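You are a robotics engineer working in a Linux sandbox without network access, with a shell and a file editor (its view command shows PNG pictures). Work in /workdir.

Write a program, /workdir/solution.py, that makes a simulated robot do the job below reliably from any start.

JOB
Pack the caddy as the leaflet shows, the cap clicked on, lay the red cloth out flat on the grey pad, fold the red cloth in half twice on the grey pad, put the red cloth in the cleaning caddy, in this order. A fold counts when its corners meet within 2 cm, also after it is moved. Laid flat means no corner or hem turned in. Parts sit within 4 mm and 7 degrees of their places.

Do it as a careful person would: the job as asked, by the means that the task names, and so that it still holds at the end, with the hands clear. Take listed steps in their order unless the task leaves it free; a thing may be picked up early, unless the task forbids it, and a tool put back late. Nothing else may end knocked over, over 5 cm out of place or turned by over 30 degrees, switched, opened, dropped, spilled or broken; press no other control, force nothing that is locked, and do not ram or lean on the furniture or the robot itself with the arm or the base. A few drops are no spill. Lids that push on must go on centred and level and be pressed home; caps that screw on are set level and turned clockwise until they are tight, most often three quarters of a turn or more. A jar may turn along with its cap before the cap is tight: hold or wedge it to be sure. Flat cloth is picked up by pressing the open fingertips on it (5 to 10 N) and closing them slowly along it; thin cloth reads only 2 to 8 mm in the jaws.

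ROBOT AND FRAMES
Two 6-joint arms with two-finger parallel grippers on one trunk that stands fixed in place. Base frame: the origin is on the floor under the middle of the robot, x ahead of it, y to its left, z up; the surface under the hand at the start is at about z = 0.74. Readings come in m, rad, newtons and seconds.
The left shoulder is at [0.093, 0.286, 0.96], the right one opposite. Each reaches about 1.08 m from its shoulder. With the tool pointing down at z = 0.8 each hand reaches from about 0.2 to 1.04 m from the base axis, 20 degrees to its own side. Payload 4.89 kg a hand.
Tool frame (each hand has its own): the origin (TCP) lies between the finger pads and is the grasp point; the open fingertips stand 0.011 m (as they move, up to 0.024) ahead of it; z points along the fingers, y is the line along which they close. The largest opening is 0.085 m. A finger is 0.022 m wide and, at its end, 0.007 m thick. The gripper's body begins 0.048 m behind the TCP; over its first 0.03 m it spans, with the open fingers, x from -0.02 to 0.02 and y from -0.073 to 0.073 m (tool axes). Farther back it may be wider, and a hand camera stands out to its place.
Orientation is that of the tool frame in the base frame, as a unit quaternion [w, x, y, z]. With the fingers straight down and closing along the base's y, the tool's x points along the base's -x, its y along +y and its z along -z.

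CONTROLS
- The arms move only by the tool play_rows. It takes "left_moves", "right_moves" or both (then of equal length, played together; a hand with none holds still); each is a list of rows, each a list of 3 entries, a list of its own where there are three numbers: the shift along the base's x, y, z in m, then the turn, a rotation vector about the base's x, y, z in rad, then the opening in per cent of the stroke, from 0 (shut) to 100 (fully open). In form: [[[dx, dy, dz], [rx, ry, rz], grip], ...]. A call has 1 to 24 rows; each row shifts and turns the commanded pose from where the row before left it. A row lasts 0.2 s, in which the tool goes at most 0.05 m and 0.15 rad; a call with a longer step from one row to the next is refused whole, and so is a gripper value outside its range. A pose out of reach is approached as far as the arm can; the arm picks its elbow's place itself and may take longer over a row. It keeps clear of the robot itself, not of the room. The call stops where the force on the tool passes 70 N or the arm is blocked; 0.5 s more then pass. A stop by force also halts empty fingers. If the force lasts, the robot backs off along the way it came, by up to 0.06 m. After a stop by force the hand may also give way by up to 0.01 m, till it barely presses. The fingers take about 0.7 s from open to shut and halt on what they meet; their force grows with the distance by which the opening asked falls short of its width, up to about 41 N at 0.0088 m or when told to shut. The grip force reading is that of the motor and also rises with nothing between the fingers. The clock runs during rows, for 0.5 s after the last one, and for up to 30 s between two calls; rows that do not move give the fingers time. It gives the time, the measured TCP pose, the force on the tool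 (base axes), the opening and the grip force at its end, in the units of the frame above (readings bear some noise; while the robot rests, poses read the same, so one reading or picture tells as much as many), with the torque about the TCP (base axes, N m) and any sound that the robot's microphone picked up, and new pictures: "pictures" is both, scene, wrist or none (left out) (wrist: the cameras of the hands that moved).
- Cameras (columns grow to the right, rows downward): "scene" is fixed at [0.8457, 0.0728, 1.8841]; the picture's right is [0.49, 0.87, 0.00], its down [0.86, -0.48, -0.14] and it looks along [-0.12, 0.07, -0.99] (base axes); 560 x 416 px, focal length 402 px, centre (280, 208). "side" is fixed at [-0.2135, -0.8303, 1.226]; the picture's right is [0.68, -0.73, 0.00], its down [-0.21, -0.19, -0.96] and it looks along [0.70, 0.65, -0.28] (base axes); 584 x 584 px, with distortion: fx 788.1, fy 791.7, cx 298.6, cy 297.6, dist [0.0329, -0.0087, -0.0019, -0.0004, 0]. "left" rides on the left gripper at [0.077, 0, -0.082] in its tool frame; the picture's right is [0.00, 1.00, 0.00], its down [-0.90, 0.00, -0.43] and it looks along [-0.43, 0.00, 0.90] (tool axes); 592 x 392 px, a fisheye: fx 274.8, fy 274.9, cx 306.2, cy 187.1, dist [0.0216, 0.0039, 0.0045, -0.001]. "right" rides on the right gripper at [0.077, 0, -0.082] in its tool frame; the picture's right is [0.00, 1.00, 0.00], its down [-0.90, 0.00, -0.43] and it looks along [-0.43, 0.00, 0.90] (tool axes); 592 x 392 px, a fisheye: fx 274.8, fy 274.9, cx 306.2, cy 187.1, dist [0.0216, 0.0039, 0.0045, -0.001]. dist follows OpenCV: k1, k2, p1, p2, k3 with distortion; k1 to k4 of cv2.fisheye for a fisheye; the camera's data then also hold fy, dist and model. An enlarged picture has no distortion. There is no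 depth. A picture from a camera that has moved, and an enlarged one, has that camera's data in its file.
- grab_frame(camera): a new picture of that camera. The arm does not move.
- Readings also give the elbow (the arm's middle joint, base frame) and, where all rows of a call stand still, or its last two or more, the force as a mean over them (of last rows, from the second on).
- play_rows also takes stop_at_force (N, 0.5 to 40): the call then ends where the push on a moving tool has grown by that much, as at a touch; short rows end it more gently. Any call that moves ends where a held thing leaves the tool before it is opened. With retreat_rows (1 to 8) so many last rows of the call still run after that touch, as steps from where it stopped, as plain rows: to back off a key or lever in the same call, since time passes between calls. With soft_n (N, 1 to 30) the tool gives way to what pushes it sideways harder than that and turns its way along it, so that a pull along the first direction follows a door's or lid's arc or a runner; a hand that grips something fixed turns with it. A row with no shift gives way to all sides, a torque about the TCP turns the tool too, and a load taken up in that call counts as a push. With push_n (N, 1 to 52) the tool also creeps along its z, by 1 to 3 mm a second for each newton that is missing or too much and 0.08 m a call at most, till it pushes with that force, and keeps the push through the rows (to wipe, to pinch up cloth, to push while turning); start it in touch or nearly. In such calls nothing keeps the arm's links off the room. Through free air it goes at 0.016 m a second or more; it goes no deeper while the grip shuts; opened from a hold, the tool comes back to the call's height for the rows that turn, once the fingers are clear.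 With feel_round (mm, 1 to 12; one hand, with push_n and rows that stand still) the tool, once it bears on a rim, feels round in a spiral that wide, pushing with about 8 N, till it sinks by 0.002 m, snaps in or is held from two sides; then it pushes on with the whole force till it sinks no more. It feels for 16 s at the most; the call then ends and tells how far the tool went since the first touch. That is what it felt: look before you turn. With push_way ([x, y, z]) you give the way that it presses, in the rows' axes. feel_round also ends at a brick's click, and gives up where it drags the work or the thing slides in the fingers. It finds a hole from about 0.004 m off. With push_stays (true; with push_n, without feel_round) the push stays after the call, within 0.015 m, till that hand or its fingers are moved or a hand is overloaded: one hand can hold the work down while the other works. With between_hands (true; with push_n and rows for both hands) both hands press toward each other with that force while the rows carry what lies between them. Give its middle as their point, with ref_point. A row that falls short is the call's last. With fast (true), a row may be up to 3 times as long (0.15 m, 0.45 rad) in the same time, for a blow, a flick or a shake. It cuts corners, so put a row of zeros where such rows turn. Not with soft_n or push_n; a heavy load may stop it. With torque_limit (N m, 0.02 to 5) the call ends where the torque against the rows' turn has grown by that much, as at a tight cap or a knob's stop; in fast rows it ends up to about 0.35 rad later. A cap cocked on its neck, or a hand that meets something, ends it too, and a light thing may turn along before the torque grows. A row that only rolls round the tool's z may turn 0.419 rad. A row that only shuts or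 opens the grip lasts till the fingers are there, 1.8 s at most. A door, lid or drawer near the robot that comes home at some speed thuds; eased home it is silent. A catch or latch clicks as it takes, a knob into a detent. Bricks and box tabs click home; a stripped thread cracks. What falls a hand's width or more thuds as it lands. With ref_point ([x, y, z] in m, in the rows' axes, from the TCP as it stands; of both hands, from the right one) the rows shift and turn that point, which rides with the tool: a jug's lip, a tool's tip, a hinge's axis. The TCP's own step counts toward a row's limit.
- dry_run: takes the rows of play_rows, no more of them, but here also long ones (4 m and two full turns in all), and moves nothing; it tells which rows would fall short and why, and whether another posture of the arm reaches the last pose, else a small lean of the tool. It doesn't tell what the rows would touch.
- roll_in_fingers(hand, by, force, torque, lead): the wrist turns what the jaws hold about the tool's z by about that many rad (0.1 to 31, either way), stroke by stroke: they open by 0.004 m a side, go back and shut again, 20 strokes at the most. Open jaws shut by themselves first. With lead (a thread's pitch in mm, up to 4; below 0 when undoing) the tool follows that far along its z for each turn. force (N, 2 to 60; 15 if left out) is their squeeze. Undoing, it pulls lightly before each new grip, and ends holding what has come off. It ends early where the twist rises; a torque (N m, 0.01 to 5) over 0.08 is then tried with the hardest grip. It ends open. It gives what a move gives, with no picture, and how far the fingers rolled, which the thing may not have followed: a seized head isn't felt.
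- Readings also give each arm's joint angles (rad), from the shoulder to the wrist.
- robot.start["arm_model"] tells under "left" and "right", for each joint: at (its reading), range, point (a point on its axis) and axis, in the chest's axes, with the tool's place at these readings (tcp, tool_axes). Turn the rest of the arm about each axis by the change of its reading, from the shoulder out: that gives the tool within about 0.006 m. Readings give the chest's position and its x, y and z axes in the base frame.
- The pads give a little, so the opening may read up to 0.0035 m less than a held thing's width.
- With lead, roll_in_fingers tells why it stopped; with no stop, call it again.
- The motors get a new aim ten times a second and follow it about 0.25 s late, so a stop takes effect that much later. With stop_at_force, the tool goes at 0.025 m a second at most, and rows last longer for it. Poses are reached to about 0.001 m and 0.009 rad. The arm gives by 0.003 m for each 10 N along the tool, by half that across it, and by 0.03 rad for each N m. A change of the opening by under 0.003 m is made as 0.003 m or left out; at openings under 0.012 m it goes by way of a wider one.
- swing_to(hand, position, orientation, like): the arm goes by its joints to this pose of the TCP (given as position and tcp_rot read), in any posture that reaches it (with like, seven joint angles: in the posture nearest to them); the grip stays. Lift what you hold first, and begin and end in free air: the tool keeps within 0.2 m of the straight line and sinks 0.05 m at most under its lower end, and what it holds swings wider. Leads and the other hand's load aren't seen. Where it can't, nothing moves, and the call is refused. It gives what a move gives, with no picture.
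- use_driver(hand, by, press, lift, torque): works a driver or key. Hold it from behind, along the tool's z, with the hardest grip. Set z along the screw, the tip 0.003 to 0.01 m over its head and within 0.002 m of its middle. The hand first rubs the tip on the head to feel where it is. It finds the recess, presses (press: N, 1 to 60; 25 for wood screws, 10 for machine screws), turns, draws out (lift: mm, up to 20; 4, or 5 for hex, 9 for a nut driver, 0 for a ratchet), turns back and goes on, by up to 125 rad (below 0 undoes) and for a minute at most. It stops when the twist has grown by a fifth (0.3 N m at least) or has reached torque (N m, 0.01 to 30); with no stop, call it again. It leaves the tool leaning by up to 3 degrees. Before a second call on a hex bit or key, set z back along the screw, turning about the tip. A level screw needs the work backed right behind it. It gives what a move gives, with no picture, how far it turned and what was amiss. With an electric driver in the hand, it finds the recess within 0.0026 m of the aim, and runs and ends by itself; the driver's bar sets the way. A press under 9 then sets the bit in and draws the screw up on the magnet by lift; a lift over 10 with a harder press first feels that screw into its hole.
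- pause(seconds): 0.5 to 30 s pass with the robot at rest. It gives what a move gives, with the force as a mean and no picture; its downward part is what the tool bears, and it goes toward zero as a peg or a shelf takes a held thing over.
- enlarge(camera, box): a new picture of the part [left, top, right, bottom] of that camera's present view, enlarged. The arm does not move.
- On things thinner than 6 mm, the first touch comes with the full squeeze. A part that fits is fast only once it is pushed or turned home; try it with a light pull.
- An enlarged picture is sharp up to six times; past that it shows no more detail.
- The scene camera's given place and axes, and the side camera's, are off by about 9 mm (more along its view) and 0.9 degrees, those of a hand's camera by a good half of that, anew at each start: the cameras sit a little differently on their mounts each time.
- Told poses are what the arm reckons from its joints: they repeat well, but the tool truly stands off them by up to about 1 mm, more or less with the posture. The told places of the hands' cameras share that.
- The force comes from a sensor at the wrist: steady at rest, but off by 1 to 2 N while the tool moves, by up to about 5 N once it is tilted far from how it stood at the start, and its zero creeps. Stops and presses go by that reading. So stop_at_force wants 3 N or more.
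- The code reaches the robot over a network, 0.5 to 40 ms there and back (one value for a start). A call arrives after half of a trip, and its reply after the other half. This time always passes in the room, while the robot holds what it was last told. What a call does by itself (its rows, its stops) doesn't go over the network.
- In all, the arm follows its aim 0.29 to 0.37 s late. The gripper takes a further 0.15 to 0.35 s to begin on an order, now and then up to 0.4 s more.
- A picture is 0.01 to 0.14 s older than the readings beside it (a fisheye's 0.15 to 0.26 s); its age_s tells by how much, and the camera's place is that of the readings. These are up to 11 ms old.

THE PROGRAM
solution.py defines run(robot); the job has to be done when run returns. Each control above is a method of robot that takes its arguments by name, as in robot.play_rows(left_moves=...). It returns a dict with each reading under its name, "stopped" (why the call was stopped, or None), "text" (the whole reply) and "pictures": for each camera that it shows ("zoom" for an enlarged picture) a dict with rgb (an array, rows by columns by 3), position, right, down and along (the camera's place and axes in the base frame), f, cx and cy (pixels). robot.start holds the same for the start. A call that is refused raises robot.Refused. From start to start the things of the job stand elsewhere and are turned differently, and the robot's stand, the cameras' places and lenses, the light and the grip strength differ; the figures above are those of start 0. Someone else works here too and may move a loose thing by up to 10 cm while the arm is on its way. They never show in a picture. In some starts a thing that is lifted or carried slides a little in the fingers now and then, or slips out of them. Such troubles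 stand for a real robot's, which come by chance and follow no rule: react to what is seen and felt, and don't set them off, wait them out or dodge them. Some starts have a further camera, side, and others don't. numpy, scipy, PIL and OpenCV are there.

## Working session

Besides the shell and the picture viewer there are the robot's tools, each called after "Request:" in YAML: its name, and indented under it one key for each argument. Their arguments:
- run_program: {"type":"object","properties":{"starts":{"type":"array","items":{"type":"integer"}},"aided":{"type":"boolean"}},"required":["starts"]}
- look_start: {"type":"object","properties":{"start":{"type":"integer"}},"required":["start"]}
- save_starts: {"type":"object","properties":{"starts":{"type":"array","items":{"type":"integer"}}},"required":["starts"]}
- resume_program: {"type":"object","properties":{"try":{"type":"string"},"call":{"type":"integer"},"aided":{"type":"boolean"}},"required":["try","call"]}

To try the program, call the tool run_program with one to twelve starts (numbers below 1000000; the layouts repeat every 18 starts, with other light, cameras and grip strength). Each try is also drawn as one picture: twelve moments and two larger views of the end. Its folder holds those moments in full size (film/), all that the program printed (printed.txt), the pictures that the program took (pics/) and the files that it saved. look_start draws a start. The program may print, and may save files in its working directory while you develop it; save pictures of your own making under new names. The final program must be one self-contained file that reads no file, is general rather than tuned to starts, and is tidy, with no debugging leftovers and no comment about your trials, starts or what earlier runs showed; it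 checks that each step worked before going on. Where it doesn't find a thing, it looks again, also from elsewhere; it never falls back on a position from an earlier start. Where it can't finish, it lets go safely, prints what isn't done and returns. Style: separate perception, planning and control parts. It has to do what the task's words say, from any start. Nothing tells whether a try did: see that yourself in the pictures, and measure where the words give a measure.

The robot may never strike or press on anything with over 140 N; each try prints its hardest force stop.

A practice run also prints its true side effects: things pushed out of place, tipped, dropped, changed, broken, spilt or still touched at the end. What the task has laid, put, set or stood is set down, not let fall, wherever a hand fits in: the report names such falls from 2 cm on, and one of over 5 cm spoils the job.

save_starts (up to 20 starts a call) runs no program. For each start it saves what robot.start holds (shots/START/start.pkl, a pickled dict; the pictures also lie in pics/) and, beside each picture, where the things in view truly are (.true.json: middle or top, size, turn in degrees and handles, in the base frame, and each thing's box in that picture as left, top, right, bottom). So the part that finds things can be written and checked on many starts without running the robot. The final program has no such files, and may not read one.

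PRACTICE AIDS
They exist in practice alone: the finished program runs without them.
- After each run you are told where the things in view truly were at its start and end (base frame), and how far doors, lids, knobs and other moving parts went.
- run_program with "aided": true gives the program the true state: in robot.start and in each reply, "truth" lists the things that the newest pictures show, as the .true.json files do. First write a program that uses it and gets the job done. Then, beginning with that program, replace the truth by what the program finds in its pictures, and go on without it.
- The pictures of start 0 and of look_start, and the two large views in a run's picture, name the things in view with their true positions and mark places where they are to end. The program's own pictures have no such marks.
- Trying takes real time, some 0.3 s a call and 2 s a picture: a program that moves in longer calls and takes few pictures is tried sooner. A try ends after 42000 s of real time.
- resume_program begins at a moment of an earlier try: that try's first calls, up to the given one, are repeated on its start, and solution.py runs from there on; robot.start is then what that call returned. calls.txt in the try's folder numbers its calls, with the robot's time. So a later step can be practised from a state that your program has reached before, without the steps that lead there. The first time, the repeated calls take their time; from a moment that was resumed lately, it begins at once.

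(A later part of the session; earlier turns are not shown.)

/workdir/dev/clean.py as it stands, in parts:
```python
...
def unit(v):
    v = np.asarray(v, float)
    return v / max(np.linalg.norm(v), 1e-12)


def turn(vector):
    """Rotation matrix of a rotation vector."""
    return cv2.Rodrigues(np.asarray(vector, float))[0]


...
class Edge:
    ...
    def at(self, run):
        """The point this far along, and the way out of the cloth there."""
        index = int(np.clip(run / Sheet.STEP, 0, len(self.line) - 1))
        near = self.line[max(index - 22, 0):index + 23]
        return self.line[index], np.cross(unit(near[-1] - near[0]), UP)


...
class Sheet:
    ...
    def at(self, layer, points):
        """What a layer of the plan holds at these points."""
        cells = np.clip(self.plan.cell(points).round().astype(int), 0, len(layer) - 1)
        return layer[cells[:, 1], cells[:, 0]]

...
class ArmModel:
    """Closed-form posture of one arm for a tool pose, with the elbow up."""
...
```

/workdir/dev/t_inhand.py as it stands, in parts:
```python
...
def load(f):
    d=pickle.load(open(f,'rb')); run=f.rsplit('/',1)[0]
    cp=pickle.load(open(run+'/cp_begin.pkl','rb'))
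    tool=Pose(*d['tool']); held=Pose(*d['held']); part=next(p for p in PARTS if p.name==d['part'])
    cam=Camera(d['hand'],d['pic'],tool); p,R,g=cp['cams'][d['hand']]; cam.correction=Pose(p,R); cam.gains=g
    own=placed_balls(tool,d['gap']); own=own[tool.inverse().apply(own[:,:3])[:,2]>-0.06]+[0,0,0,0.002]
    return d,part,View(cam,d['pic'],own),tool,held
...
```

```bash
cd /workdir/dev; ls; cat dbg.py | head -150; grep -n "fall\|short\|refus" ../runs/047_start40/log.txt | head -20
```

```text
b1.py
b2.py
b3.py
b_a.py
b_p.py
b_q.py
b_s.py
b_x1.py
b_y1.py
build.py
c1.py
clean.py
dbg.py
e1.py
e2.py
e3.py
e4.py
e5.py
e6.py
e7.py
e8.py
ed.py
f1.py
f2.py
fake.py
fake2.py
fake_stow.py
fakebody.py
grid.py
lib.py
mk.py
mont.py
see.sh
show.sh
src
t
t_bot.py
t_brush.py
t_cal.py
t_cloth.py
t_col.py
t_data.py
t_end.py
t_felt.py
t_flat.py
t_folds.py
t_heap.py
t_heaps.py
t_held.py
t_hem.py
t_inhand.py
t_inhand2.py
t_lay.py
t_meas.py
t_parts.py
t_plan.py
t_prop.py
t_rake.py
t_sheet.py
tools.py
undef.py
v_.py
var.py
x_cloth.py
import pickle, time, traceback
np.set_printoptions(precision=4, suppress=True, linewidth=170)
T0 = time.time(); TRUE = {}; NPIC = [0]; LASTPIC = [0]
def log(*a):
    with open('log.txt', 'a') as f: print(*a, file=f)
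def keep(name, obj): pickle.dump(obj, open(name + '.pkl', 'wb'))
def note(reply):
    for t in reply.get('truth', []) or []:
        TRUE[t['name'], 'centre' in t] = t
def truth(name, centre=True): return TRUE.get((name, centre))
def pictured(rig, cam, reply):
    note(reply); NPIC[0] += 1; LASTPIC[0] = next(iter(reply["pictures"].values()))
LIMIT = [700]
def played(rig, paths, count, options):
    r = rig.reading
    if time.time() - T0 > LIMIT[0]: raise RuntimeError('time limit')
    extra = [l[:170] for l in r['text'].split('\n') if l.strip() and not l.startswith(('left_', 'right_', 'chest', 'time_s', 'left joints', 'right joints', 'stopped', 'truth'))]
    log('    t%.1f' % r['time_s'], count, {k: v for k, v in options.items() if k != 'push_way'} or '', *['%s %s gap %.1f gf %.0f F %s' % (h[0], rig.pose(h).p, 1000 * rig.gap(h), r[h + '_grip_force'], rig.force(h).round(1)) for h in paths], 'STOP ' + r['stopped'][:130] if r['stopped'] else '', extra or '')
def off(rig, part, pose):
    t = truth(part.name)
    if not t: return ''
    return 'err %s tilt %.1f/%s' % (((pose.p - t['centre']) * 1000).round(1), math.degrees(math.acos(min(1, abs(pose.R[2, 2])))), t.get('tilt'))
def caddy_off(rig, pose):
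    t = truth('cleaning caddy')
    if not t: return ''
    return 'err %s yaw %.1f/%s' % (((pose.raised(0.021).p - t['centre']) * 1000).round(1), math.degrees(bearing(pose.R[:, 0])), t.get('yaw'))
def told(s):
    r = s.room
    log('overview caddy', caddy_off(s.rig, r.caddy), 'heap', r.heap and (r.heap.pose.p, r.heap.half), *['\n    %s %s' % (p.name, off(s.rig, p, q)) for p, q in r.loose.items()])
def where(rig, hand, part, tag):
    ld = rig.loads[hand]
    log('  at', tag, 'seat off', ((rig.pose(hand) @ ld[1]).p - rig.room.seat(part).p) * 1000 if ld else (rig.pose(hand).p - rig.room.seat(part).p) * 1000, 'T', rig.reading[hand + '_ft_torque'])
def checkpoint(rig, name):
    r = rig.room
    keep('cp_' + name, dict(cams={n: (c.correction.p, c.correction.R, c.gains) for n, c in rig.cameras.items()}, pad=(r.pad.p, r.pad.R), outline=r.outline, brink=r.brink, **({'caddy': (r.caddy.p, r.caddy.R)} if r.caddy else {}), packed=[p.name for p in r.packed], t=rig.reading['time_s']))
    log('CHECKPOINT', name, 't', rig.reading['time_s'], 'pics', NPIC[0], 'real', round(time.time() - T0))
def resumed(robot, cp):
    """rig for a resumed run; cp is a checkpoint pickle"""
    d = pickle.load(open(cp, 'rb'))
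    robot.start['pictures'] = {}
    for n in HANDS + ('scene',):
        r = robot.grab_frame(camera=n); note(r); robot.start['pictures'][n] = r['pictures'][n]
    room = Room(); rig = Rig(robot, room); survey = Survey(rig, room)
    for n, (p, R, g) in d['cams'].items():
        rig.cameras[n].correction = Pose(p, R); rig.cameras[n].gains = g
    room.pad = Pose(*d['pad']); room.packed = {p for p in PARTS if p.name in d['packed']}
    scene = View(rig.cameras['scene'], robot.start['pictures']['scene'], np.vstack([rig.balls(h) for h in HANDS]))
    room.outline = d.get('outline', None)
    if room.outline is None: room.outline = spot_table(scene, room.pad)
    room.brink = d.get('brink', 0.192)
    room.leaflet = spot_leaflet(scene, room.pad); room.caddy = Pose(*d['caddy']) if 'caddy' in d else Caddy.spot(scene, room.table)
    for h in HANDS:
        if rig.gap(h) < 0.008: rig.asked[h] = 0.0
    return room, rig, survey
NSHEET = [0]
def true_corners(rig):
    t = truth('red cloth')
    return (np.array(t['own_corners']), t['lies_open']) if t and 'own_corners' in t else (np.zeros((0, 3)), 0)
def sheet_seen(rig, S, tag=''):
    tc, opened = true_corners(rig); NSHEET[0] += 1
    im = np.clip(S.rgb * 200 / np.percentile(S.rgb[S.mask > 0], 95), 0, 255).astype(np.uint8).copy()
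    cv2.polylines(im, [S.plan.cell(S.outline).round().astype(np.int32)], True, (255, 255, 0), 1)
    im = np.ascontiguousarray(im.transpose(1, 0, 2)[::-1, ::-1]); H, W = im.shape[:2]
    def px(p): c = S.plan.cell(p); return (int(W - 1 - c[1]), int(H - 1 - c[0]))
    for e, col in zip(S.hems(), [(0, 255, 0), (255, 160, 0), (60, 60, 255)]): cv2.polylines(im, [np.array([px(p) for p in e.line], np.int32)], False, col, 2)
    keep('sheet%02d' % NSHEET[0], dict(rgb=S.rgb.astype(np.float16), seen=S.seen, origin=S.plan.origin, z=S.plan.z, true=tc))
    for p in tc: cv2.circle(im, px(p), 4, (0, 255, 255), 2)
    cv2.putText(im, '%s %.0f%% true %.0f t%.0f' % (tag, 100 * S.share, 100 * opened if opened <= 1.5 else opened, rig.reading['time_s']), (5, 22), 0, 0.7, (255, 255, 0), 2)
    cv2.imwrite('sheet%02d.png' % NSHEET[0], im[..., ::-1])
    log('SHEET', NSHEET[0], tag, 'area %.3f' % S.share, 'true', opened, (1000 * tc).round().astype(int).tolist(), 'hems', ['%.0f/%.0f' % (1000 * e.length, 1000 * e.merit) for e in S.hems()], 't%.0f' % rig.reading['time_s'], 'real', round(time.time() - T0))
def side_shot(rig, p, size=0.5):
    try:
        r = rig.robot.grab_frame(camera='side') if 'side' not in SIDE else None
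        if r: SIDE['side'] = r['pictures']['side']
        q = SIDE['side']; L = Lens(q); e = told_pose(q); u = L.pixels(e.inverse().apply(p)); h = L.f[0] * size / 2 / np.linalg.norm(p - e.p)
        u = np.clip(u, h, L.size - h); r = rig.robot.enlarge(camera='side', box=[int(v) for v in (*(u - h), *(u + h))]); note(r); return r
    except Exception as ex:
        r = rig.robot.grab_frame(camera='scene'); note(r); return r
SIDE = {}
def tips_vs_corners(rig, hands):
    tc, _ = true_corners(rig); out = []
    for h in hands:
        tip = rig.pose(h) @ Pose([0, 0, 0.024])
        if len(tc):
            k = np.linalg.norm(tc - tip.p, axis=1).argmin(); out.append('%s gap %.1f gf %.0f corner%d in tool %s' % (h[0], 1000 * rig.gap(h), rig.squeeze(h), k, (1000 * tip.inverse().apply(tc[k])).round(0)))
        else: out.append('%s gap %.1f gf %.0f' % (h[0], 1000 * rig.gap(h), rig.squeeze(h)))
    return out
def pinched(rig, holds):
    log('  PINCHED', ['%s gap %.1f gf %.0f' % (h[0], 1000 * rig.gap(h), rig.squeeze(h)) for h in holds])
def planned(f, c):
    log('  PLAN cost %.1f way %s' % (c.cost, c.way.round(1)), 'FLIP' * getattr(c, 'flip', 0), *['%s %s yaw %.2f lean %.2f draw %.0f -> %s swing %.2f lean %.2f' % (h[0], x.p.round(3), x.yaw, np.linalg.norm(x.tilt), 1000 * x.draw, c.end[h].p.round(3), c.end[h].yaw - x.yaw, np.linalg.norm(c.end[h].tilt)) for h, x in c.start.items()])
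    fn = 'sheet%02d.png' % f.shown if hasattr(f, 'shown') else None
    if fn:
        im = cv2.imread(fn); H, W = im.shape[:2]
        def px(p): q = f.sheet.plan.cell(p); return (int(W - 1 - q[1]), int(H - 1 - q[0]))
        for x in c.start.values():
            o = x.opened().p
            for s in (1, -1): cv2.line(im, px(o + s * 0.024 * x.line + 0.011 * heading(x.yaw)), px(o + s * 0.024 * x.line - 0.011 * heading(x.yaw)), (255, 0, 255), 5)
        cv2.imwrite(fn, im)
def hung(rig, span):
    m = (rig.pose('left').p + rig.pose('right').p) / 2; m = m if m[0] > 0.5 else rig.room.pad.p
    r = side_shot(rig, at_height(m, (m[2] + 0.74) / 2), 0.55 if m[2] > 1 else 0.4); NSHEET[0] += 1
    cv2.imwrite('sheet%02d.png' % NSHEET[0], next(iter(r['pictures'].values()))['rgb'][..., ::-1])
    log('  HUNG span %.3f' % span, *tips_vs_corners(rig, HANDS), [rig.force(h).round(1) for h in HANDS])
NTIP = [0]; TIPS = [True]
def tipshot(rig, hands, tag, dz=0.0, size=0.09):
    if not TIPS[0]: return
    for h in hands:
        p = rig.pose(h).apply([0, 0, 0.022]) + dz * UP
        rig.zoom(h, p, size); NTIP[0] += 1
        cv2.imwrite('tip%02d_%03d_%s_%s.png' % (NSHEET[0], NTIP[0], h[0], tag), LASTPIC[0]['rgb'][..., ::-1])
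def keep_shot(tag):
    NTIP[0] += 1; cv2.imwrite('tip%02d_%03d_%s.png' % (NSHEET[0], NTIP[0], tag), LASTPIC[0]['rgb'][..., ::-1])
def corners_now(rig, tag):
    rig.rest(); note(rig.robot.grab_frame(camera='scene')); tc, o = true_corners(rig)
    log('  CORNERS', tag, 't%.0f' % rig.reading['time_s'], o, (tc * 1000).round().astype(int).tolist()); return tc
def quad_seen(f, tag):
    sheet = f.inspect(); q = Quad(sheet); sheet_seen(f.rig, sheet, tag); f.sheet = sheet; f.shown = NSHEET[0]
    log('  QUAD', (q.corners[:, :2] * 1000).round().astype(int).tolist(), 'len', (q.lengths * 1000).round(), 'blunt', (q.blunt * 1000).round(), 'ragged %.0f' % (1000 * q.ragged))
    return q
def balance(rig, h):
    q = rig.pose(h); F = rig.force(h); T = np.array(rig.reading[h + '_ft_torque'])
    return 'F %.1f off %.0f z %.4f' % (F[2], 1000 * (T @ q.R[:, 0]) / -max(F[2], 1), q.apply([0, 0, finger_reach(rig.gap(h))])[2])
def corner_spread(rig):
    tc, o = true_corners(rig); d = cdist(tc, tc)
    return 'pairs 01 %.0f 12 %.0f 23 %.0f 30 %.0f 02 %.0f 13 %.0f' % tuple(1000 * d[a, b] for a, b in ((0, 1), (1, 2), (2, 3), (3, 0), (0, 2), (1, 3)))
def shot(rig, tag, p=None, size=0.3):
    rig.rest(); r = side_shot(rig, rig.room.pad.p + 0.03 * UP if p is None else p, size); NTIP[0] += 1
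    cv2.imwrite('tip%02d_%03d_side_%s.png' % (NSHEET[0], NTIP[0], tag), next(iter(r['pictures'].values()))['rgb'][..., ::-1])
    tc, o = true_corners(rig); log('  SHOT', tag, o, (tc * 1000).round().astype(int).tolist(), truth('red cloth').get('top_z'), ['%s gap %.1f gf %.0f' % (h[0], 1000 * rig.gap(h), rig.squeeze(h)) for h in HANDS])
def inspected(f, sheet):
    sheet_seen(f.rig, sheet); f.sheet = sheet; f.shown = NSHEET[0]
    try:
        q = Quad(sheet)
        log('  QUAD', (q.corners[:, :2] * 1000).round().astype(int).tolist(), 'len', (q.lengths * 1000).round(), 'blunt', (q.blunt * 1000).round(), 'ragged %.0f' % (1000 * q.ragged))
    except Exception as e: log('  QUAD failed', e)
def debug_start(robot):
    import os, re
    note(robot.start); cwd = os.getcwd(); m = re.search(r'start(\d+)', cwd)
    key = np.round(robot.start['pictures']['scene']['position'], 4).tolist()
    n = min(KEYS, key=lambda k: np.linalg.norm(np.array(KEYS[k]) - key)) if KEYS else -1
    LIMIT[0] = TIME_LIMIT
    log('START', n, cwd, key)
KEYS, VARIANTS, TIME_LIMIT = {}, {}, 1300
729:    t1403.8 22  r [ 0.5365 -0.1382  0.7788] gap 50.4 gf 0 F [-0.2 -1.7  1.4]  ['right hand out of reach, approached as far as the arm can: row 19 (row 19: joint 4 at its end (1 is at the shoulder); short by 0.008 m and 0.035 rad)', 'stops so far: 1, the hardest at 84 N']
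730:    t1404.7 6 {'stop_at_force': 6.0} r [ 0.5396 -0.1344  0.7758] gap 50.4 gf 0 F [-0.7 -1.9  1.6]  ['right hand out of reach, approached as far as the arm can: row 1 (row 1: joint 4 at its end (1 is at the shoulder); short by 0.005 m and 0.035 rad)', 'stops so far: 1, the hardest at 84 N']
731:TROUBLE afresh the robot refused a move: row 1 steps farther than a row can; nothing moved
733:    t1407.5 6  r [ 0.534  -0.1334  0.7785] gap 50.4 gf 0 F [-0.2 -1.7  1.4]  ['right hand out of reach, approached as far as the arm can: row 1 (row 1: joint 4 at its end (1 is at the shoulder); short by 0.008 m and 0.0 rad)', 'stops so far: 1, the hardest at 84 N']
```

```bash
cd /workdir/dev; cat src/35_parts.py; sed -n 1,181p src/30_fixtures.py
```

```text
# ======================================================================================
# Perception: the loose parts
# ======================================================================================

# The doubt about a part's pose: on a level top, propped on something, and between the fingers.
RESTING = (0.01, 0.01, 0.0, 0.0, 0.0, 0.3)
PROPPED = (0.01, 0.01, 0.01, 0.25, 0.25, 0.25)
GRIPPED = (0.004, 0.001, 0.004, 0.01, 0.1, 0.01)
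WIDE_REACHES = (0.015, 0.008, 0.004, 0.002)


def lathe(*profile):
    """Corners of a solid of revolution about z, from pairs of radius and height."""
    angles = np.arange(32) * math.pi / 16
    return [[r * math.cos(a), r * math.sin(a), z] for r, z in profile for a in angles]


class Piece:
    """A convex piece of a part, of one colour; joined names the faces that others cover."""

    def __init__(self, corners, colour, tint=None, joined=(), label=(1.0, 1.0)):
        hull = ConvexHull(corners)
        self.corners, self.colour, self.tint, self.label = hull.points, colour, tint, label
        self.faces = hull.equations
        self.planes = np.unique(hull.equations.round(7), axis=0)
        self.bare = ~(self.faces[:, :3] @ np.reshape(joined, (-1, 3)).T > 0.999).any(1)
        self.face, slot = np.divmod(np.arange(3 * len(self.faces)), 3)
        self.neighbour = hull.neighbors[self.face, slot]
        self.apex, self.a, self.b = (hull.points[hull.simplices[self.face, (slot + k) % 3]]
                                     for k in range(3))

    def entry(self, eye, rays):
        """How far each ray runs from the eye to this piece; infinity where it misses."""
        height = self.planes[:, :3] @ eye + self.planes[:, 3]
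        slope = rays @ self.planes[:, :3].T
        slope[np.abs(slope) < 1e-9] = 1e-9
        reach = -height / slope
        enters = np.where(slope < 0, reach, 0.0).max(1)
        return np.where(enters < np.where(slope > 0, reach, np.inf).min(1), enters, np.inf)

    def outline(self, eye):
        """Edges round the faces that show from the eye."""
        shown = self.bare & (self.faces[:, :3] @ eye + self.faces[:, 3] > 0)
        rim = np.flatnonzero(shown[self.face] & ~shown[self.neighbour])
        lengths = np.linalg.norm(self.b[rim] - self.a[rim], axis=1)
        counts = np.ceil(lengths / 0.003).astype(int)
        share = np.concatenate([[]] + [(np.arange(n) + 0.5) / n for n in counts])[:, None]
        a, b, apex = (np.repeat(v[rim], counts, axis=0) for v in (self.a, self.b, self.apex))
        along = (b - a) / np.repeat(lengths, counts)[:, None]
        out = (a - apex) - along * ((a - apex) * along).sum(1, keepdims=True)
        points = a + share * (b - a)
        edges = Edges(points, along, out / np.linalg.norm(out, axis=1, keepdims=True), self.tint)
        return edges.only(~self.labelled(points))

    def labelled(self, points):
        return (points[:, 2] > self.label[0]) & (points[:, 2] < self.label[1])


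class Part:
    """A loose part; its frame lies in its middle, and z points up when it is in its place.

    rests lists the part's axes that can point up as it lies or stands, the wanted one first;
    grips lists (point, closing axis, width, squeeze) for the fingers; twins lists the turns that
    leave it as it is, or is None for a round part. It is known by the colour of its first piece."""

    def __init__(self, name, pieces, rests, grips, twins):
        self.name, self.pieces, self.grips = name, pieces, grips
        self.round = twins is None
        self.twins = [turn(UP * k * math.pi / 12) for k in range(24)] if self.round else twins
        self.corners = np.vstack([p.corners for p in pieces])
        self.size = np.ptp(self.corners, axis=0)
        self.rests = [turn(unit(np.cross(up, UP) + [1e-9, 0, 0]) * math.acos(up[2])) for up in rests]
        self.key = pieces[0].colour
        grid = np.stack(np.meshgrid(*[np.linspace(-s / 2 + 0.006, s / 2 - 0.006, max(2, int(s / 0.011)))
                                      for s in self.size]), -1).reshape(-1, 3)
        depth = np.max([-(grid @ p.planes[:, :3].T + p.planes[:, 3]).max(1) for p in pieces], axis=0)
        self.balls = np.column_stack([grid, np.full(len(grid), 0.007)])[depth > -0.003]

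    def resting(self, R, point, level):
        """The pose in which the part, turned by R, rests on this level over the point."""
        return Pose(at_height(point, level - (self.corners @ R[2]).min()), R)

    def lowest(self, pose):
        return pose.p[2] + (self.corners @ pose.R[2]).min()

    def boxes(self, pose):
        return [Box(pose @ Pose((p.corners.min(0) + p.corners.max(0)) / 2),
                    np.ptp(p.corners, axis=0), self.round) for p in self.pieces]

    def nearest_twin(self, pose, like):
        """The pose that looks like the first and is turned most like the second."""
        if self.round:
            tilt = np.cross(like.R[:, 2], pose.R[:, 2])
            angle = math.atan2(np.linalg.norm(tilt), like.R[:, 2] @ pose.R[:, 2])
            return Pose(pose.p, turn(unit(tilt + 1e-9 * like.R[:, 0]) * angle) @ like.R)
        return Pose(pose.p, max((pose.R @ t for t in self.twins),
                                key=lambda R: np.trace(R.T @ like.R)))

    def offset(self, pose, other):
        """How far (m, rad) the part is from one pose to the other."""
        return (np.linalg.norm(pose.p - other.p),
                np.linalg.norm(turn_between(self.nearest_twin(pose, other).R, other.R)))

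    def balls_at(self, pose):
        return np.column_stack([pose.apply(self.balls[:, :3]), self.balls[:, 3]])

    def first_hits(self, eye, rays):
        """The piece that each ray meets first (-1 for none), and how far away."""
        reach = np.array([p.entry(eye, rays) for p in self.pieces])
        return np.where(np.isfinite(reach.min(0)), reach.argmin(0), -1), reach.min(0)

    def edges(self, eye):
        edges = Edges()
        for piece in self.pieces:
            if piece.tint is None:
                continue
            outline = piece.outline(eye)
            if not len(outline.points):
                continue
            away = outline.points - eye
            distance = np.linalg.norm(away, axis=1)
            rays = away / distance[:, None]
            _, reach = self.first_hits(eye, rays)
            aside = np.cross(rays, outline.along)
            aside *= (np.sign((aside * outline.outward).sum(1))
                      / (np.linalg.norm(aside, axis=1) + 1e-9))[:, None]
            behind, _ = self.first_hits(eye, away + 0.0015 * aside)
            alike = np.array([p.colour == piece.colour for p in self.pieces] + [False])[behind]
            edges += outline.only((reach > distance - 0.001) & ~alike)
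        return edges


BOTTLE = Part("mister bottle",
              [Piece(lathe((0.021, -0.063), (0.021, 0.0242), (0.0177, 0.0298), (0.012, 0.0366)),
                     "blue", BLUISH, [UP], label=(-0.033, 0.018)),
               Piece(lathe((0.011, 0.0366), (0.011, 0.0488)), "white", WHITISH, [-UP]),
               Piece(lathe((0.0067, 0.0488), (0.0067, 0.063)), "white", WHITISH, [-UP])],
              [(0, 0, 1), (1, 0, 0)], [((0, 0, 0.012), (0, 1, 0), 0.042, 0.008)], None)
CAP = Part("mister cap", [Piece(lathe((0.0145, -0.016), (0.0145, 0.016)), "white", WHITISH)],
           [(0, 0, 1), (1, 0, 0)], [((0, 0, 0.002), (0, 1, 0), 0.029, 0.006)], None)
ERASER_LAYERS = [brick(span, (-0.0225, 0.0225), (-0.0425, 0.0425))
                 for span in ((0.0082, 0.0123), (-0.0082, 0.0082), (-0.0123, -0.0082))]
ERASER_CORE = Piece(ERASER_LAYERS[1], "yellow", YELLOWISH, [(1, 0, 0), (-1, 0, 0)])
ERASER = Part("felt eraser", [ERASER_CORE, Piece(ERASER_LAYERS[0], "dark"), Piece(ERASER_LAYERS[2], "dark")],
              [(0, 0, 1), (0, 1, 0), (1, 0, 0)],
              [((0, 0, 0.026), (1, 0, 0), 0.025, 0.014), ((0, 0, 0.026), (0, 1, 0), 0.045, 0.02)],
              [np.diag(d) for d in ((1, 1, 1), (-1, -1, 1), (1, -1, -1), (-1, 1, -1))])
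# Seen from above, an eraser that lies flat shows nothing but felt.
FELT = Part(ERASER.name, [Piece(ERASER_LAYERS[0], "dark", DARK, [(-1, 0, 0)]), ERASER_CORE,
                          Piece(ERASER_LAYERS[2], "dark")], [(1, 0, 0)], ERASER.grips, ERASER.twins)
BRUSH = Part("dusting brush",
             [Piece(brick((-0.008, 0.008), (-0.008, 0.008), (-0.0675, 0.0115)), "red", REDDISH, [UP]),
              Piece(brick((-0.019, 0.019), (-0.008, 0.008), (0.0115, 0.031)), "grey"),
              Piece(brick((-0.018, 0.018), (-0.007, 0.007), (0.031, 0.0685)), "wood", WOODEN, [-UP])],
             [(0, 1, 0), (1, 0, 0)],
             [((0, 0, 0.02), (1, 0, 0), 0.038, 0.008), ((0, 0, 0.02), (0, 1, 0), 0.016, 0.008)],
             [np.diag(d) for d in ((1, 1, 1), (-1, -1, 1))])
PARTS = (BOTTLE, CAP, ERASER, BRUSH)


class Patch:
    """A sparse grid of a view's pixels round a point, against which poses of a part are scored."""

    def __init__(self, view, point, radius, count=44):
        half = radius / view.pixel_size(point)
        steps = np.linspace(-half, half, count)
        grid = np.round(view.project(point) + np.stack(np.meshgrid(steps, steps), -1)).astype(int)
        self.shape, self.view = grid.shape[:2], view
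        self.pixels = np.clip(grid.reshape(-1, 2), 0, view.lens.size - 1)
        self.rays = view.rays(grid.reshape(-1, 2))
        self.seen = view.shows(view.pose.p + self.rays * np.linalg.norm(point - view.pose.p))

    def mask(self, colour):
        return getattr(self.view.colours, colour)[self.pixels[:, 1], self.pixels[:, 0]] & self.seen

    def paint(self, part, pose):
        """For each pixel, the piece of the part that should show there; -1 for none, -2 for a label."""
        eye, rays = pose.inverse().apply(self.view.pose.p), self.rays @ pose.R
        pieces, reach = part.first_hits(eye, rays)
        first = np.flatnonzero(pieces == 0)
        pieces[first[part.pieces[0].labelled(eye + rays[first] * reach[first, None])]] = -2
        return pieces

    def likeness(self, part, pose):
        """0 to 1: how well the colours bear out the part at this pose."""
        pieces = self.paint(part, pose)
        shown = (pieces >= 0) & self.seen
        key = self.mask(part.key)
        if ((pieces == 0) & self.seen).sum() < 4:
            return 0.0
        near = ndimage.binary_dilation((pieces != -1).reshape(self.shape), iterations=4).ravel()
        stray = (key & near & (pieces == -1)).sum()
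        right = sum((self.mask("grey" if p.colour in ("white", "dark") else p.colour)
                     & (pieces == i)).sum() for i, p in enumerate(part.pieces))
        own = (key & (pieces == 0)).sum() / (((pieces == 0) & self.seen).sum() + stray)
        in_view = min(1.0, 3.0 * shown.sum() / (pieces >= 0).sum())
        return in_view * (0.5 * own + 0.5 * right / (shown.sum() + stray))


def colour_blobs(view, colour, outline):
    """Middles (pixels) of the patches of one colour that lie over the table, largest first."""
    least, bridge = {"white": (0.015, 0.0), "red": (0.009, 0.0), "blue": (0.004, 0.05),
                     "yellow": (0.003, 0.004), "dark": (0.02, 0.0)}[colour]
    level = TABLE_HEIGHT + 0.02
    pixel = view.pixel_size(view.on_level(view.lens.size / 2.0, level))
    mask = getattr(view.colours, colour).astype(np.uint8)
    mask = cv2.morphologyEx(mask, cv2.MORPH_OPEN, np.ones((max(2, int(least / pixel)),) * 2))
    labels, count = ndimage.label(cv2.dilate(mask, np.ones((1 + int(bridge / pixel),) * 2)))
    blobs = []
    for index, window in enumerate(ndimage.find_objects(labels), 1):
        rows, columns = np.nonzero((labels[window] == index) & (mask[window] > 0))
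        middle = np.array([columns.mean() + window[1].start, rows.mean() + window[0].start])
        point = view.on_level(middle, level)
        area = len(rows) * view.pixel_size(point) ** 2
        if 1.2e-4 < area < 8e-3 and view.shows([point])[0] and within(outline, point, 0.02):
            blobs.append((area, middle))
    return [middle for _, middle in sorted(blobs, key=lambda b: -b[0])]


def refine_part(part, pose, views, doubt=RESTING, reaches=(0.01, 0.005, 0.0025, 0.0015)):
    """The pose near this one that fits the views best, and a score for it (0 to 1)."""
    fitted, share = fit_pose(part, pose, views, doubt, reaches)
    patches = [Patch(view, fitted.p, 0.6 * part.size.max() + 0.012) for view in views]
    fits = [(fitted, 0.6 * max(patch.likeness(part, fitted) for patch in patches) + 0.4 * share)]
    if part is ERASER and abs(pose.R[2, 0]) > 0.7:
        felt_up = pose.R if pose.R[2, 0] > 0 else pose.R * [-1, -1, 1]
        fits.append(refine_part(FELT, Pose(pose.p, felt_up), views, doubt, reaches))
    return max(fits, key=lambda fit: fit[1])


def spot_part(part, view, outline, level_at, doubt=RESTING):
    """The pose of the part, near a resting one, that fits the view best, and its score (0 to 1)."""
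    best = (None, 0.0)
    for middle in colour_blobs(view, part.key, outline)[:8]:
        guesses = []
        for number, rest in enumerate(part.rests):
            anchor = view.on_level(middle, part.resting(rest, UP, TABLE_HEIGHT).p[2])
            level = level_at(anchor)
            patch = Patch(view, anchor, part.size.max() * (0.9 if part is BRUSH else 0.75) + 0.01, 36)
            half_turn = part in (ERASER, FELT, CAP)
            yaws = [0.0] if part.round and not number else np.arange(0, 6.28 / (1 + half_turn), 0.3927)
            for yaw in yaws:
                pose = part.resting(turn(UP * yaw) @ rest, anchor, level)
                drawn = patch.pixels[patch.paint(part, pose) == 0]
                if len(drawn):
                    pose = pose.shifted(view.on_level(middle, pose.p[2])
                                        - view.on_level(drawn.mean(0), pose.p[2]))
                    guesses.append((patch.likeness(part, pose) - 0.04 * number, number, pose))
        for likeness, number, pose in sorted(guesses, key=lambda g: -g[0])[:5]:
            if likeness > 0.3:
                pose, score = refine_part(part, pose, [view], doubt)
                if within(outline, pose.p):
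                    best = max(best, (pose, score - 0.04 * number), key=lambda b: b[1])
        if best[1] > 0.8:
            break
    return best


def hollowness(view, cap):
    """How much darker the middle of the cap's end that faces the camera is than that end's rim."""
    end = np.array([0.0, 0.0, math.copysign(0.016, cap.R[:, 2] @ (view.pose.p - cap.p))])
    rim, *inner = (view.sample(view.project(cap.apply(Edges.ring(end, r, BRIGHT).points))[None],
                               view.colours.level) for r in (0.0128, 0.008, 0.004))
    return math.log(np.median(rim) / np.percentile(inner, 20))
# ======================================================================================
# Perception: the pad, the caddy and the leaflet
# ======================================================================================

TABLE_HEIGHT = 0.74
WORK_AREA = ((0.9, 0.0, TABLE_HEIGHT), (0.9, 1.7))


def best_rectangle(plan, inside, around, size, yaws):
    """The level pose of a rectangle that is full of one mask and ringed by another."""
    reach = int(np.hypot(*size) / 2 / plan.step) + 8
    grid = np.stack(np.meshgrid(*[np.arange(-reach, reach + 1)] * 2), -1) * plan.step
    best = (-1.0, None)
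    for yaw in yaws:
        beyond = (np.abs(grid @ turn(UP * yaw)[:2, :2]) - np.array(size) / 2).max(-1)
        body, ring = beyond < 0, (beyond > 0) & (beyond < 0.015)
        score = sum(share * cv2.filter2D(mask.astype(np.float32), -1,
                                         (kernel / kernel.sum()).astype(np.float32),
                                         borderType=cv2.BORDER_CONSTANT)
                    for share, mask, kernel in ((0.6, inside, body), (0.4, around, ring)))
        _, top, _, cell = cv2.minMaxLoc(score)
        if top > best[0]:
            best = (top, Pose(plan.point(cell), turn(UP * yaw)))
    return best


class Pad:
    """The grey pad; its frame lies in the middle of its top."""

    SIDE, THICKNESS = 0.356, 0.004

    @classmethod
    def edges(cls, eye):
        edges = Edges.frame(np.zeros(3), [cls.SIDE] * 2, NOT_GREEN, 0.008)
        flank_shows = ((eye - edges.points) * edges.outward).sum(1) > 0
        edges.points[flank_shows, 2] = -cls.THICKNESS
        return edges

    @classmethod
    def spot(cls, view):
        plan = Plan(*WORK_AREA, 0.005)
        colours = Colours(plan.picture(view))
        score, pose = best_rectangle(plan, colours.dark & plan.seen(view), colours.green,
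                                     [cls.SIDE] * 2, np.radians(np.arange(-45, 45, 3)))
        return pose.raised(cls.THICKNESS) if score > 0.6 else None


def calibrate(pad, views, pad_doubt, height_doubt=1e-5):
    """Fits the pad's pose, and the way each camera sits on its mount, to views of the pad.

    Returns the pose and, for each view, the share of the pad's outline that fits."""
    cameras = list({v.camera.name: v.camera for v in views}.values())
    before = {c.name: c.correction for c in cameras}
    doubt = np.concatenate([[pad_doubt, pad_doubt, height_doubt, 4 * pad_doubt]] + [
        [0.004] * 3 + [0.008] * 3 if c.name in HANDS else [0.01] * 3 + [0.02] * 3 for c in cameras])

    def unpack(x):
        return (pad.nudged(np.array([x[0], x[1], x[2], 0, 0, x[3]])),
                {c.name: before[c.name].nudged(x[4 + 6 * i:10 + 6 * i])
                 for i, c in enumerate(cameras)})

    def misses(x):
        pose, corrections = unpack(x)
        return np.concatenate([m.misses(pose, m.view.told @ corrections[m.view.camera.name])
                               for m in matches])

    x, pose = np.zeros(len(doubt)), pad
    for reach in (0.022, 0.014, 0.008, 0.004, 0.003):
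        matches = [Matches(v, pose, Pad.edges(pose.inverse().apply(v.pose.p)), reach) for v in views]
        x = solve(misses, doubt, x, 0.4 * reach)
        pose, corrections = unpack(x)
        for camera in cameras:
            camera.correction = corrections[camera.name]
    return pose, [(np.abs(m.misses(pose)) < 0.0012).sum() / max(m.tried, 1) for m in matches]


def aim_camera(view, seen, true):
    """Turns the view's camera on its mount so that what it saw at one point lies at another."""
    a, b = (unit(view.pose.inverse().apply(p)) for p in (seen, true))
    view.camera.correction = view.camera.correction @ Pose(np.zeros(3), turn(np.cross(a, b)))


class Caddy:
    """The caddy; its frame lies under its middle, with x toward the block of sockets."""

    SIZE, BLOCK, HEIGHT = (0.28, 0.224), 0.07, 0.042
    WALL, WALL_HEIGHT, FLOOR, SOCKET_DEPTH = 0.007, 0.028, 0.006, 0.034
    TRAY_MIDDLE = np.array([-0.031, 0.0, FLOOR])
    ROUND_SOCKET = np.array([0.105, 0.068, HEIGHT])
    WIDE_SOCKET = np.array([0.105, -0.003, HEIGHT])
    SMALL_SOCKET = np.array([0.105, -0.072, HEIGHT])

    @classmethod
    def edges(cls, eye):
        edges = (Edges.ring(cls.ROUND_SOCKET, 0.022, BRIGHT, inward=True)
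                 + Edges.frame(cls.WIDE_SOCKET, (0.047, 0.027), BRIGHT, 0.003, inward=True)
                 + Edges.frame(cls.SMALL_SOCKET, (0.018, 0.018), BRIGHT, 0.002, inward=True))
        top = Edges.frame(np.array([0.105, 0.0, cls.HEIGHT]), (cls.BLOCK, cls.SIZE[1]), WOODEN)
        top = top.only((top.outward[:, 0] > -0.5) & (((eye - top.points) * top.outward).sum(1) < 0))
        foot = Edges.frame(np.zeros(3), cls.SIZE, WOODEN, 0.008)
        return edges + top + foot.only(((eye - foot.points) * foot.outward).sum(1) > 0.02)

    @classmethod
    def spot(cls, view, table):
        plan = Plan(at_height(WORK_AREA[0], table + 0.025), WORK_AREA[1], 0.005)
        colours = Colours(plan.picture(view))
        score, pose = best_rectangle(plan, colours.wood, ~colours.wood, cls.SIZE,
                                     np.radians(np.arange(-90, 90, 4)))
        if score < 0.65:
            return None
        guesses = [Pose(at_height(pose.p, table), pose.R @ turn(UP * a)) for a in (0, math.pi)]
        return max((cls.refine(g, [view], 0.02) for g in guesses), key=lambda fit: fit[1])[0]

    @classmethod
    def refine(cls, pose, views, reach=0.005):
        return fit_pose(cls, pose, views, [reach, reach, 0.0007, 0, 0, 4 * reach],
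                        [r for r in (0.02, 0.01, 0.005, 0.0025, 0.0015) if r <= reach])

    @classmethod
    def boxes(cls, pose):
        (length, width), wall, high = cls.SIZE, cls.WALL, cls.WALL_HEIGHT
        shapes = [((0.105, 0, cls.HEIGHT / 2), (cls.BLOCK, width, cls.HEIGHT)),
                  (((wall - length) / 2, 0, high / 2), (wall, width, high)),
                  ((0, (width - wall) / 2, high / 2), (length, wall, high)),
                  ((0, (wall - width) / 2, high / 2), (length, wall, high))]
        return [Box(pose @ Pose(middle), size) for middle, size in shapes]


def spot_leaflet(view, pad):
    """A box round the leaflet, which leans back from its lower edge behind the pad."""
    plan = Plan(pad.apply([0.3, 0.0, -Pad.THICKNESS]), (0.4, 1.1), 0.004)
    colours = Colours(plan.picture(view))
    white = colours.grey & (colours.level > 1.45 * np.median(colours.level[colours.green]))
    white = cv2.morphologyEx(white.astype(np.uint8), cv2.MORPH_CLOSE, np.ones((3, 3)))
    labels, count = ndimage.label(white)
    sizes = np.bincount(labels.ravel(), minlength=2)[1:]
    foot, yaw, width = pad.apply([Pad.SIDE / 2, 0.0, 0.0]), 0.0, 0.7
    if count and sizes.max() * plan.step ** 2 > 0.01:
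        sheet = labels == 1 + sizes.argmax()
        rows = np.flatnonzero(sheet.any(1))
        front = plan.point(np.column_stack([sheet[rows].argmax(1), rows]))
        best = 0
        for angle in np.radians(np.arange(-35, 36, 1.0)):
            depth = front @ heading(angle)
            near = depth < np.sort(depth)[4] + 0.007
            if near.sum() > max(best, 40):
                best, side = near.sum(), front[near] @ heading(angle + math.pi / 2)
                foot = (np.sort(depth)[4] * heading(angle)
                        + (side.min() + side.max()) / 2 * heading(angle + math.pi / 2))
                yaw, width = angle, np.ptp(side) + 0.02
    leaning = Pose(at_height(foot, plan.z), turn(UP * yaw) @ turn([0.0, 0.55, 0.0]))
    return Box(leaning @ Pose([0.05, 0.0, 0.16]), (0.1, width, 0.38))


def spot_table(view, pad):
    """The outline of the green table, as far as the view shows it or the pad lies on it."""
    plan = Plan(at_height(WORK_AREA[0], pad.p[2] - Pad.THICKNESS), WORK_AREA[1], 0.005)
    green = Colours(plan.picture(view)).green & plan.seen(view)
    green = cv2.morphologyEx(green.astype(np.uint8), cv2.MORPH_OPEN, np.ones((5, 5)))
    labels, _ = ndimage.label(green)
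    large = np.flatnonzero(np.bincount(labels.ravel()) * plan.step ** 2 > 0.02)
    under_pad = pad.apply((Pad.SIDE / 2 + 0.008) * np.array(brick((-1, 1), (-1, 1), (0,))))
    return ConvexHull(np.vstack([plan.points[np.isin(labels, large) & (labels > 0)], under_pad])[:, :2]).equations


def within(outline, points, margin=0.0):
    return (np.asarray(points)[..., :2] @ outline[:, :2].T + outline[:, 2] < margin).all(-1)


def spot_heap(view, table, outline):
    """A box round the cloth, however it lies."""
    plan = Plan(at_height(WORK_AREA[0], table + 0.015), WORK_AREA[1], 0.005)
    pink = Colours(plan.picture(view)).rosy & plan.seen(view) & within(outline, plan.points, -0.01)
    labels, _ = ndimage.label(cv2.morphologyEx(pink.astype(np.uint8), cv2.MORPH_CLOSE, np.ones((7, 7))))
    sizes = np.bincount(labels.ravel(), minlength=2)[1:]
    if sizes.max() * plan.step ** 2 < 0.003:
        return None
    cells = np.argwhere(labels == 1 + sizes.argmax())[:, ::-1].astype(np.float32)
    middle, size, angle = cv2.minAreaRect(cells)
    return Box(Pose(at_height(plan.point(middle), table + 0.03), turn(UP * math.radians(angle))),
               np.append(np.array(size) * plan.step, 0.06))
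```

```bash
cd /workdir/dev; cat fake2.py; cat lib.py | head -40; ls ../shots | head -30
```

```text
"""dry test of folds and stow on the layouts"""
import sys
args=sys.argv[1:]; sys.argv=sys.argv[:1]
from fake import *
import math,traceback
def Q(m,a,b,yaw=0):
    q=t_cloth.Q(m,a,b,yaw); S=s.Sheet.__new__(s.Sheet); c=q.corners; S.outline=np.vstack([np.linspace(c[i],c[(i+1)%4],100) for i in range(4)]); S.depth=lambda p: np.ones(len(p)); S.share=a*b/.296**2; q.blunt=np.zeros(4); q.sheet=S; S.quad=q; S.end=lambda c,o,w: s.Pose(c,s.turn(s.UP*s.bearing(w))); q.flaw=lambda *f:None; return q
s.Quad=lambda sh:sh.quad; s.tipshot=lambda *a:0; s.inspected=lambda *a:0
for n in map(int,args):
    R,room,T=t_cloth.setup(n); r2=s.Room(); r2.pad=s.Pose(room.pad.p); r2.caddy=s.Pose(room.caddy.p); r2.packed=set(s.PARTS); r2.leaflet=room.leaflet; r2.outline=np.array([[-1,0,room.pad.p[0]-0.19]]); r2.brink=0.19
    bot=Bot(pickle.load(open(f'/workdir/shots/{n}/start.pkl','rb'))); rig=s.Rig(bot,r2); rig.move(s.PARKING); s.Survey(rig,r2).touch_brink(); r2.brink=0.19
    queue=[]
    class Sv:
        track_caddy=staticmethod(lambda b: None)
        cloth_round=staticmethod(lambda *a: queue.pop(0).sheet)
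        @staticmethod
        def cloth(): rig.park(); return queue.pop(0).sheet
    f=s.Folder(rig,r2,Sv); f.planner=s.ClothPlanner(rig.arms,r2)
    keeper=s.HANDS[int(r2.pad.p[1]<-0.02)]; sd=s.SIDES[keeper]; t0=bot.r['time_s']
    try:
        flat=Q(r2.pad.p+[0,0,.002],.296,.296)
        for c in range(4):
            try: f.smooth(flat,c)
            except s.Trouble as x: print('  smooth',c,x)
            rig.park()
        for e in range(4):
            try: f.slide(Q(r2.pad.p+[0,0,.002]-0.04*flat.outs[e],.296,.296),e)
            except s.Trouble as x: print('  slide',e,x)
            rig.park()
        t0=bot.r['time_s']
        way=s.heading(sd*s.SKEW); side=sd*np.cross(s.UP,way); corner=r2.pad.apply([-0.19-s.OVERHANG,sd*0.12,0.002])
        m=corner+0.074*way-0.148*side; half=Q(m,.148,.296,s.bearing(way))
        queue[:]=[half,half,Q(m-0.074*side,.148,.148,s.bearing(way)),Q(s.at_height([r2.pad.p[0]-0.19+0.055,m[1]-0.07*sd],0.746),.14,.148,0.02),Q(r2.caddy.apply(s.Caddy.TRAY_MIDDLE),.148,.148)]
        quad,k,spine=f.fold_once(flat)
        quad=f.fold_again(quad,k,spine)
        f.stow(quad,-sd); rig.park()
        print(n,r2.pad.p.round(3),keeper,'ok %.0f s'%(bot.r['time_s']-t0))
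    except s.Trouble as e:
        print(n,r2.pad.p.round(3),keeper,'TROUBLE',e,[(x.name,x.line[:60]) for x in traceback.extract_tb(e.__traceback__)][1:4])
"""Pack the cleaning caddy, then spread, fold and stow the red cloth."""

import copy
import functools
import heapq
import itertools
import math

import cv2
import numpy as np
from scipy import ndimage
from scipy.spatial import ConvexHull
from scipy.spatial.distance import cdist
from scipy.spatial.transform import Rotation

HANDS = ("left", "right")
SIDES = {"left": 1.0, "right": -1.0}
STROKE = 0.085
UP = np.array([0.0, 0.0, 1.0])


class Trouble(Exception):
    """A step cannot go on as planned."""


class Stopped(Trouble):
    """The robot ended a motion early."""


class Hopeless(Exception):
    """A step cannot be done, and trying again would not help."""


# ======================================================================================
# Geometry
# ======================================================================================

def unit(v):
    v = np.asarray(v, float)
    return v / max(np.linalg.norm(v), 1e-12)
0
1
10
11
12
13
14
15
16
17
2
3
4
5
6
7
8
9
```

```bash
cd /workdir/dev; cat > t_elbow.py <<'E'
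import pickle, numpy as np
exec(open('clean.py').read())
np.set_printoptions(precision=4, suppress=True, linewidth=170)
s = pickle.load(open('../shots/0/start.pkl','rb'))
m = s['arm_model']['right']
for k in m: print(k, np.array(m[k]))
arm = ArmModel(m, np.array(s['chest position']))
print(arm.upper, arm.fore, arm.link, arm.hand, arm.offset, arm.base)
P=np.array(m['point']);A=np.array(m['axis']);at=np.array(m['at'])
across=unit(A[1]); ip=np.eye(3)-np.outer(across,across)
for q in (0.035,0.3,1.826,2.7,2.862):
    R=turn(unit(A[3])*(q-at[3])); w=P[3]+R@(P[4]-P[3]); sp=np.linalg.norm(ip@(w-P[1])); print(q, sp, arm.upper+arm.fore-sp)
E
python3 t_elbow.py; sed -n 720,731p ../runs/047_start40/log.txt
```

```text
at [0.2211 0.1841 0.     1.5755 1.76   1.571  0.2222]
range [[-2.9671  2.9671]
 [-1.6581  1.9548]
 [ 0.      0.    ]
 [ 0.0349  2.8623]
 [-1.1519  4.7648]
 [-2.9671  2.9671]
 [-3.0543  3.0543]]
point [[ 0.06   -0.42    0.    ]
 [ 0.0297 -0.2854  0.    ]
 [ 0.0297 -0.2854  0.    ]
 [ 0.1344 -0.3961  0.4178]
 [ 0.5101 -0.3116  0.3442]
 [ 0.4822 -0.1877  0.3442]
 [ 0.5798 -0.1658  0.2443]]
axis [[ 0.      0.      1.    ]
 [-0.2194  0.9756  0.    ]
 [ 0.      0.      0.    ]
 [-0.2194  0.9756  0.    ]
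 [ 0.2194 -0.9756  0.    ]
 [-0.9756 -0.2194 -0.0004]
 [ 0.0004 -0.0001 -1.    ]]
slides [False False False False False False False]
tcp [ 0.5799 -0.1658  0.1022]
tool_axes [[-1.      0.001  -0.0004]
 [ 0.001   1.     -0.0001]
 [ 0.0004 -0.0001 -1.    ]]
0.42499303712856823 0.39205573571553487 0.0999868656106412 0.24203686942686697 0.13400577503525685 [ 0.06   -0.4199  0.96  ]
0.035 0.8169246477501179 0.00012412509398529448
0.3 0.8078958513444107 0.00915292149969249
1.826 0.5002375547212785 0.31681121812282464
2.7 0.1818450423452436 0.6352037304988596
2.862 0.11847106665453114 0.698577706189572
    t1390.5 16  l [ 0.7246 -0.0355  0.7602] gap 69.9 gf 1 F [1.3 0.4 2. ]  ['stops so far: 1, the hardest at 84 N']
  SHOT shoved 0.26 [[592, -137, 749], [590, -128, 749], [590, -139, 745], [584, -133, 746]] 0.772 ['l gap 69.9 gf 0', 'r gap 22.4 gf 0']
    t1392.4 1  l [ 0.7321 -0.0357  0.7625] gap 69.9 gf 0 F [0.8 0.1 1.4]  ['stops so far: 1, the hardest at 84 N']
    t1393.2 1  l [ 0.7324 -0.0369  0.8028] gap 69.9 gf 0 F [0.7 0.2 1.2]  ['stops so far: 1, the hardest at 84 N']
    t1397.5 18  l [0.4498 0.4993 1.0491] gap 69.9 gf 0 F [ 0.6 -0.4  1.4]  ['stops so far: 1, the hardest at 84 N']
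overview caddy err [-0.5 -0.6 -0.8] yaw 0.1/-90.0 heap (array([ 0.66  , -0.055 ,  0.7696]), array([0.0775, 0.0575, 0.03  ]))
SHEET 50  area 0.207 true 0.26 [[592, -137, 749], [590, -128, 749], [590, -139, 745], [584, -133, 746]] hems ['137/109', '107/75', '114/31'] t1398 real 6400
  QUAD [[727, -116], [703, 30], [596, 16], [596, -139]] len [148. 107. 155. 132.] blunt [10.  1.  0.  0.] ragged 8
  jut 0.01922984077307921
    t1403.8 22  r [ 0.5365 -0.1382  0.7788] gap 50.4 gf 0 F [-0.2 -1.7  1.4]  ['right hand out of reach, approached as far as the arm can: row 19 (row 19: joint 4 at its end (1 is at the shoulder); short by 0.008 m and 0.035 rad)', 'stops so far: 1, the hardest at 84 N']
    t1404.7 6 {'stop_at_force': 6.0} r [ 0.5396 -0.1344  0.7758] gap 50.4 gf 0 F [-0.7 -1.9  1.6]  ['right hand out of reach, approached as far as the arm can: row 1 (row 1: joint 4 at its end (1 is at the shoulder); short by 0.005 m and 0.035 rad)', 'stops so far: 1, the hardest at 84 N']
TROUBLE afresh the robot refused a move: row 1 steps farther than a row can; nothing moved
```

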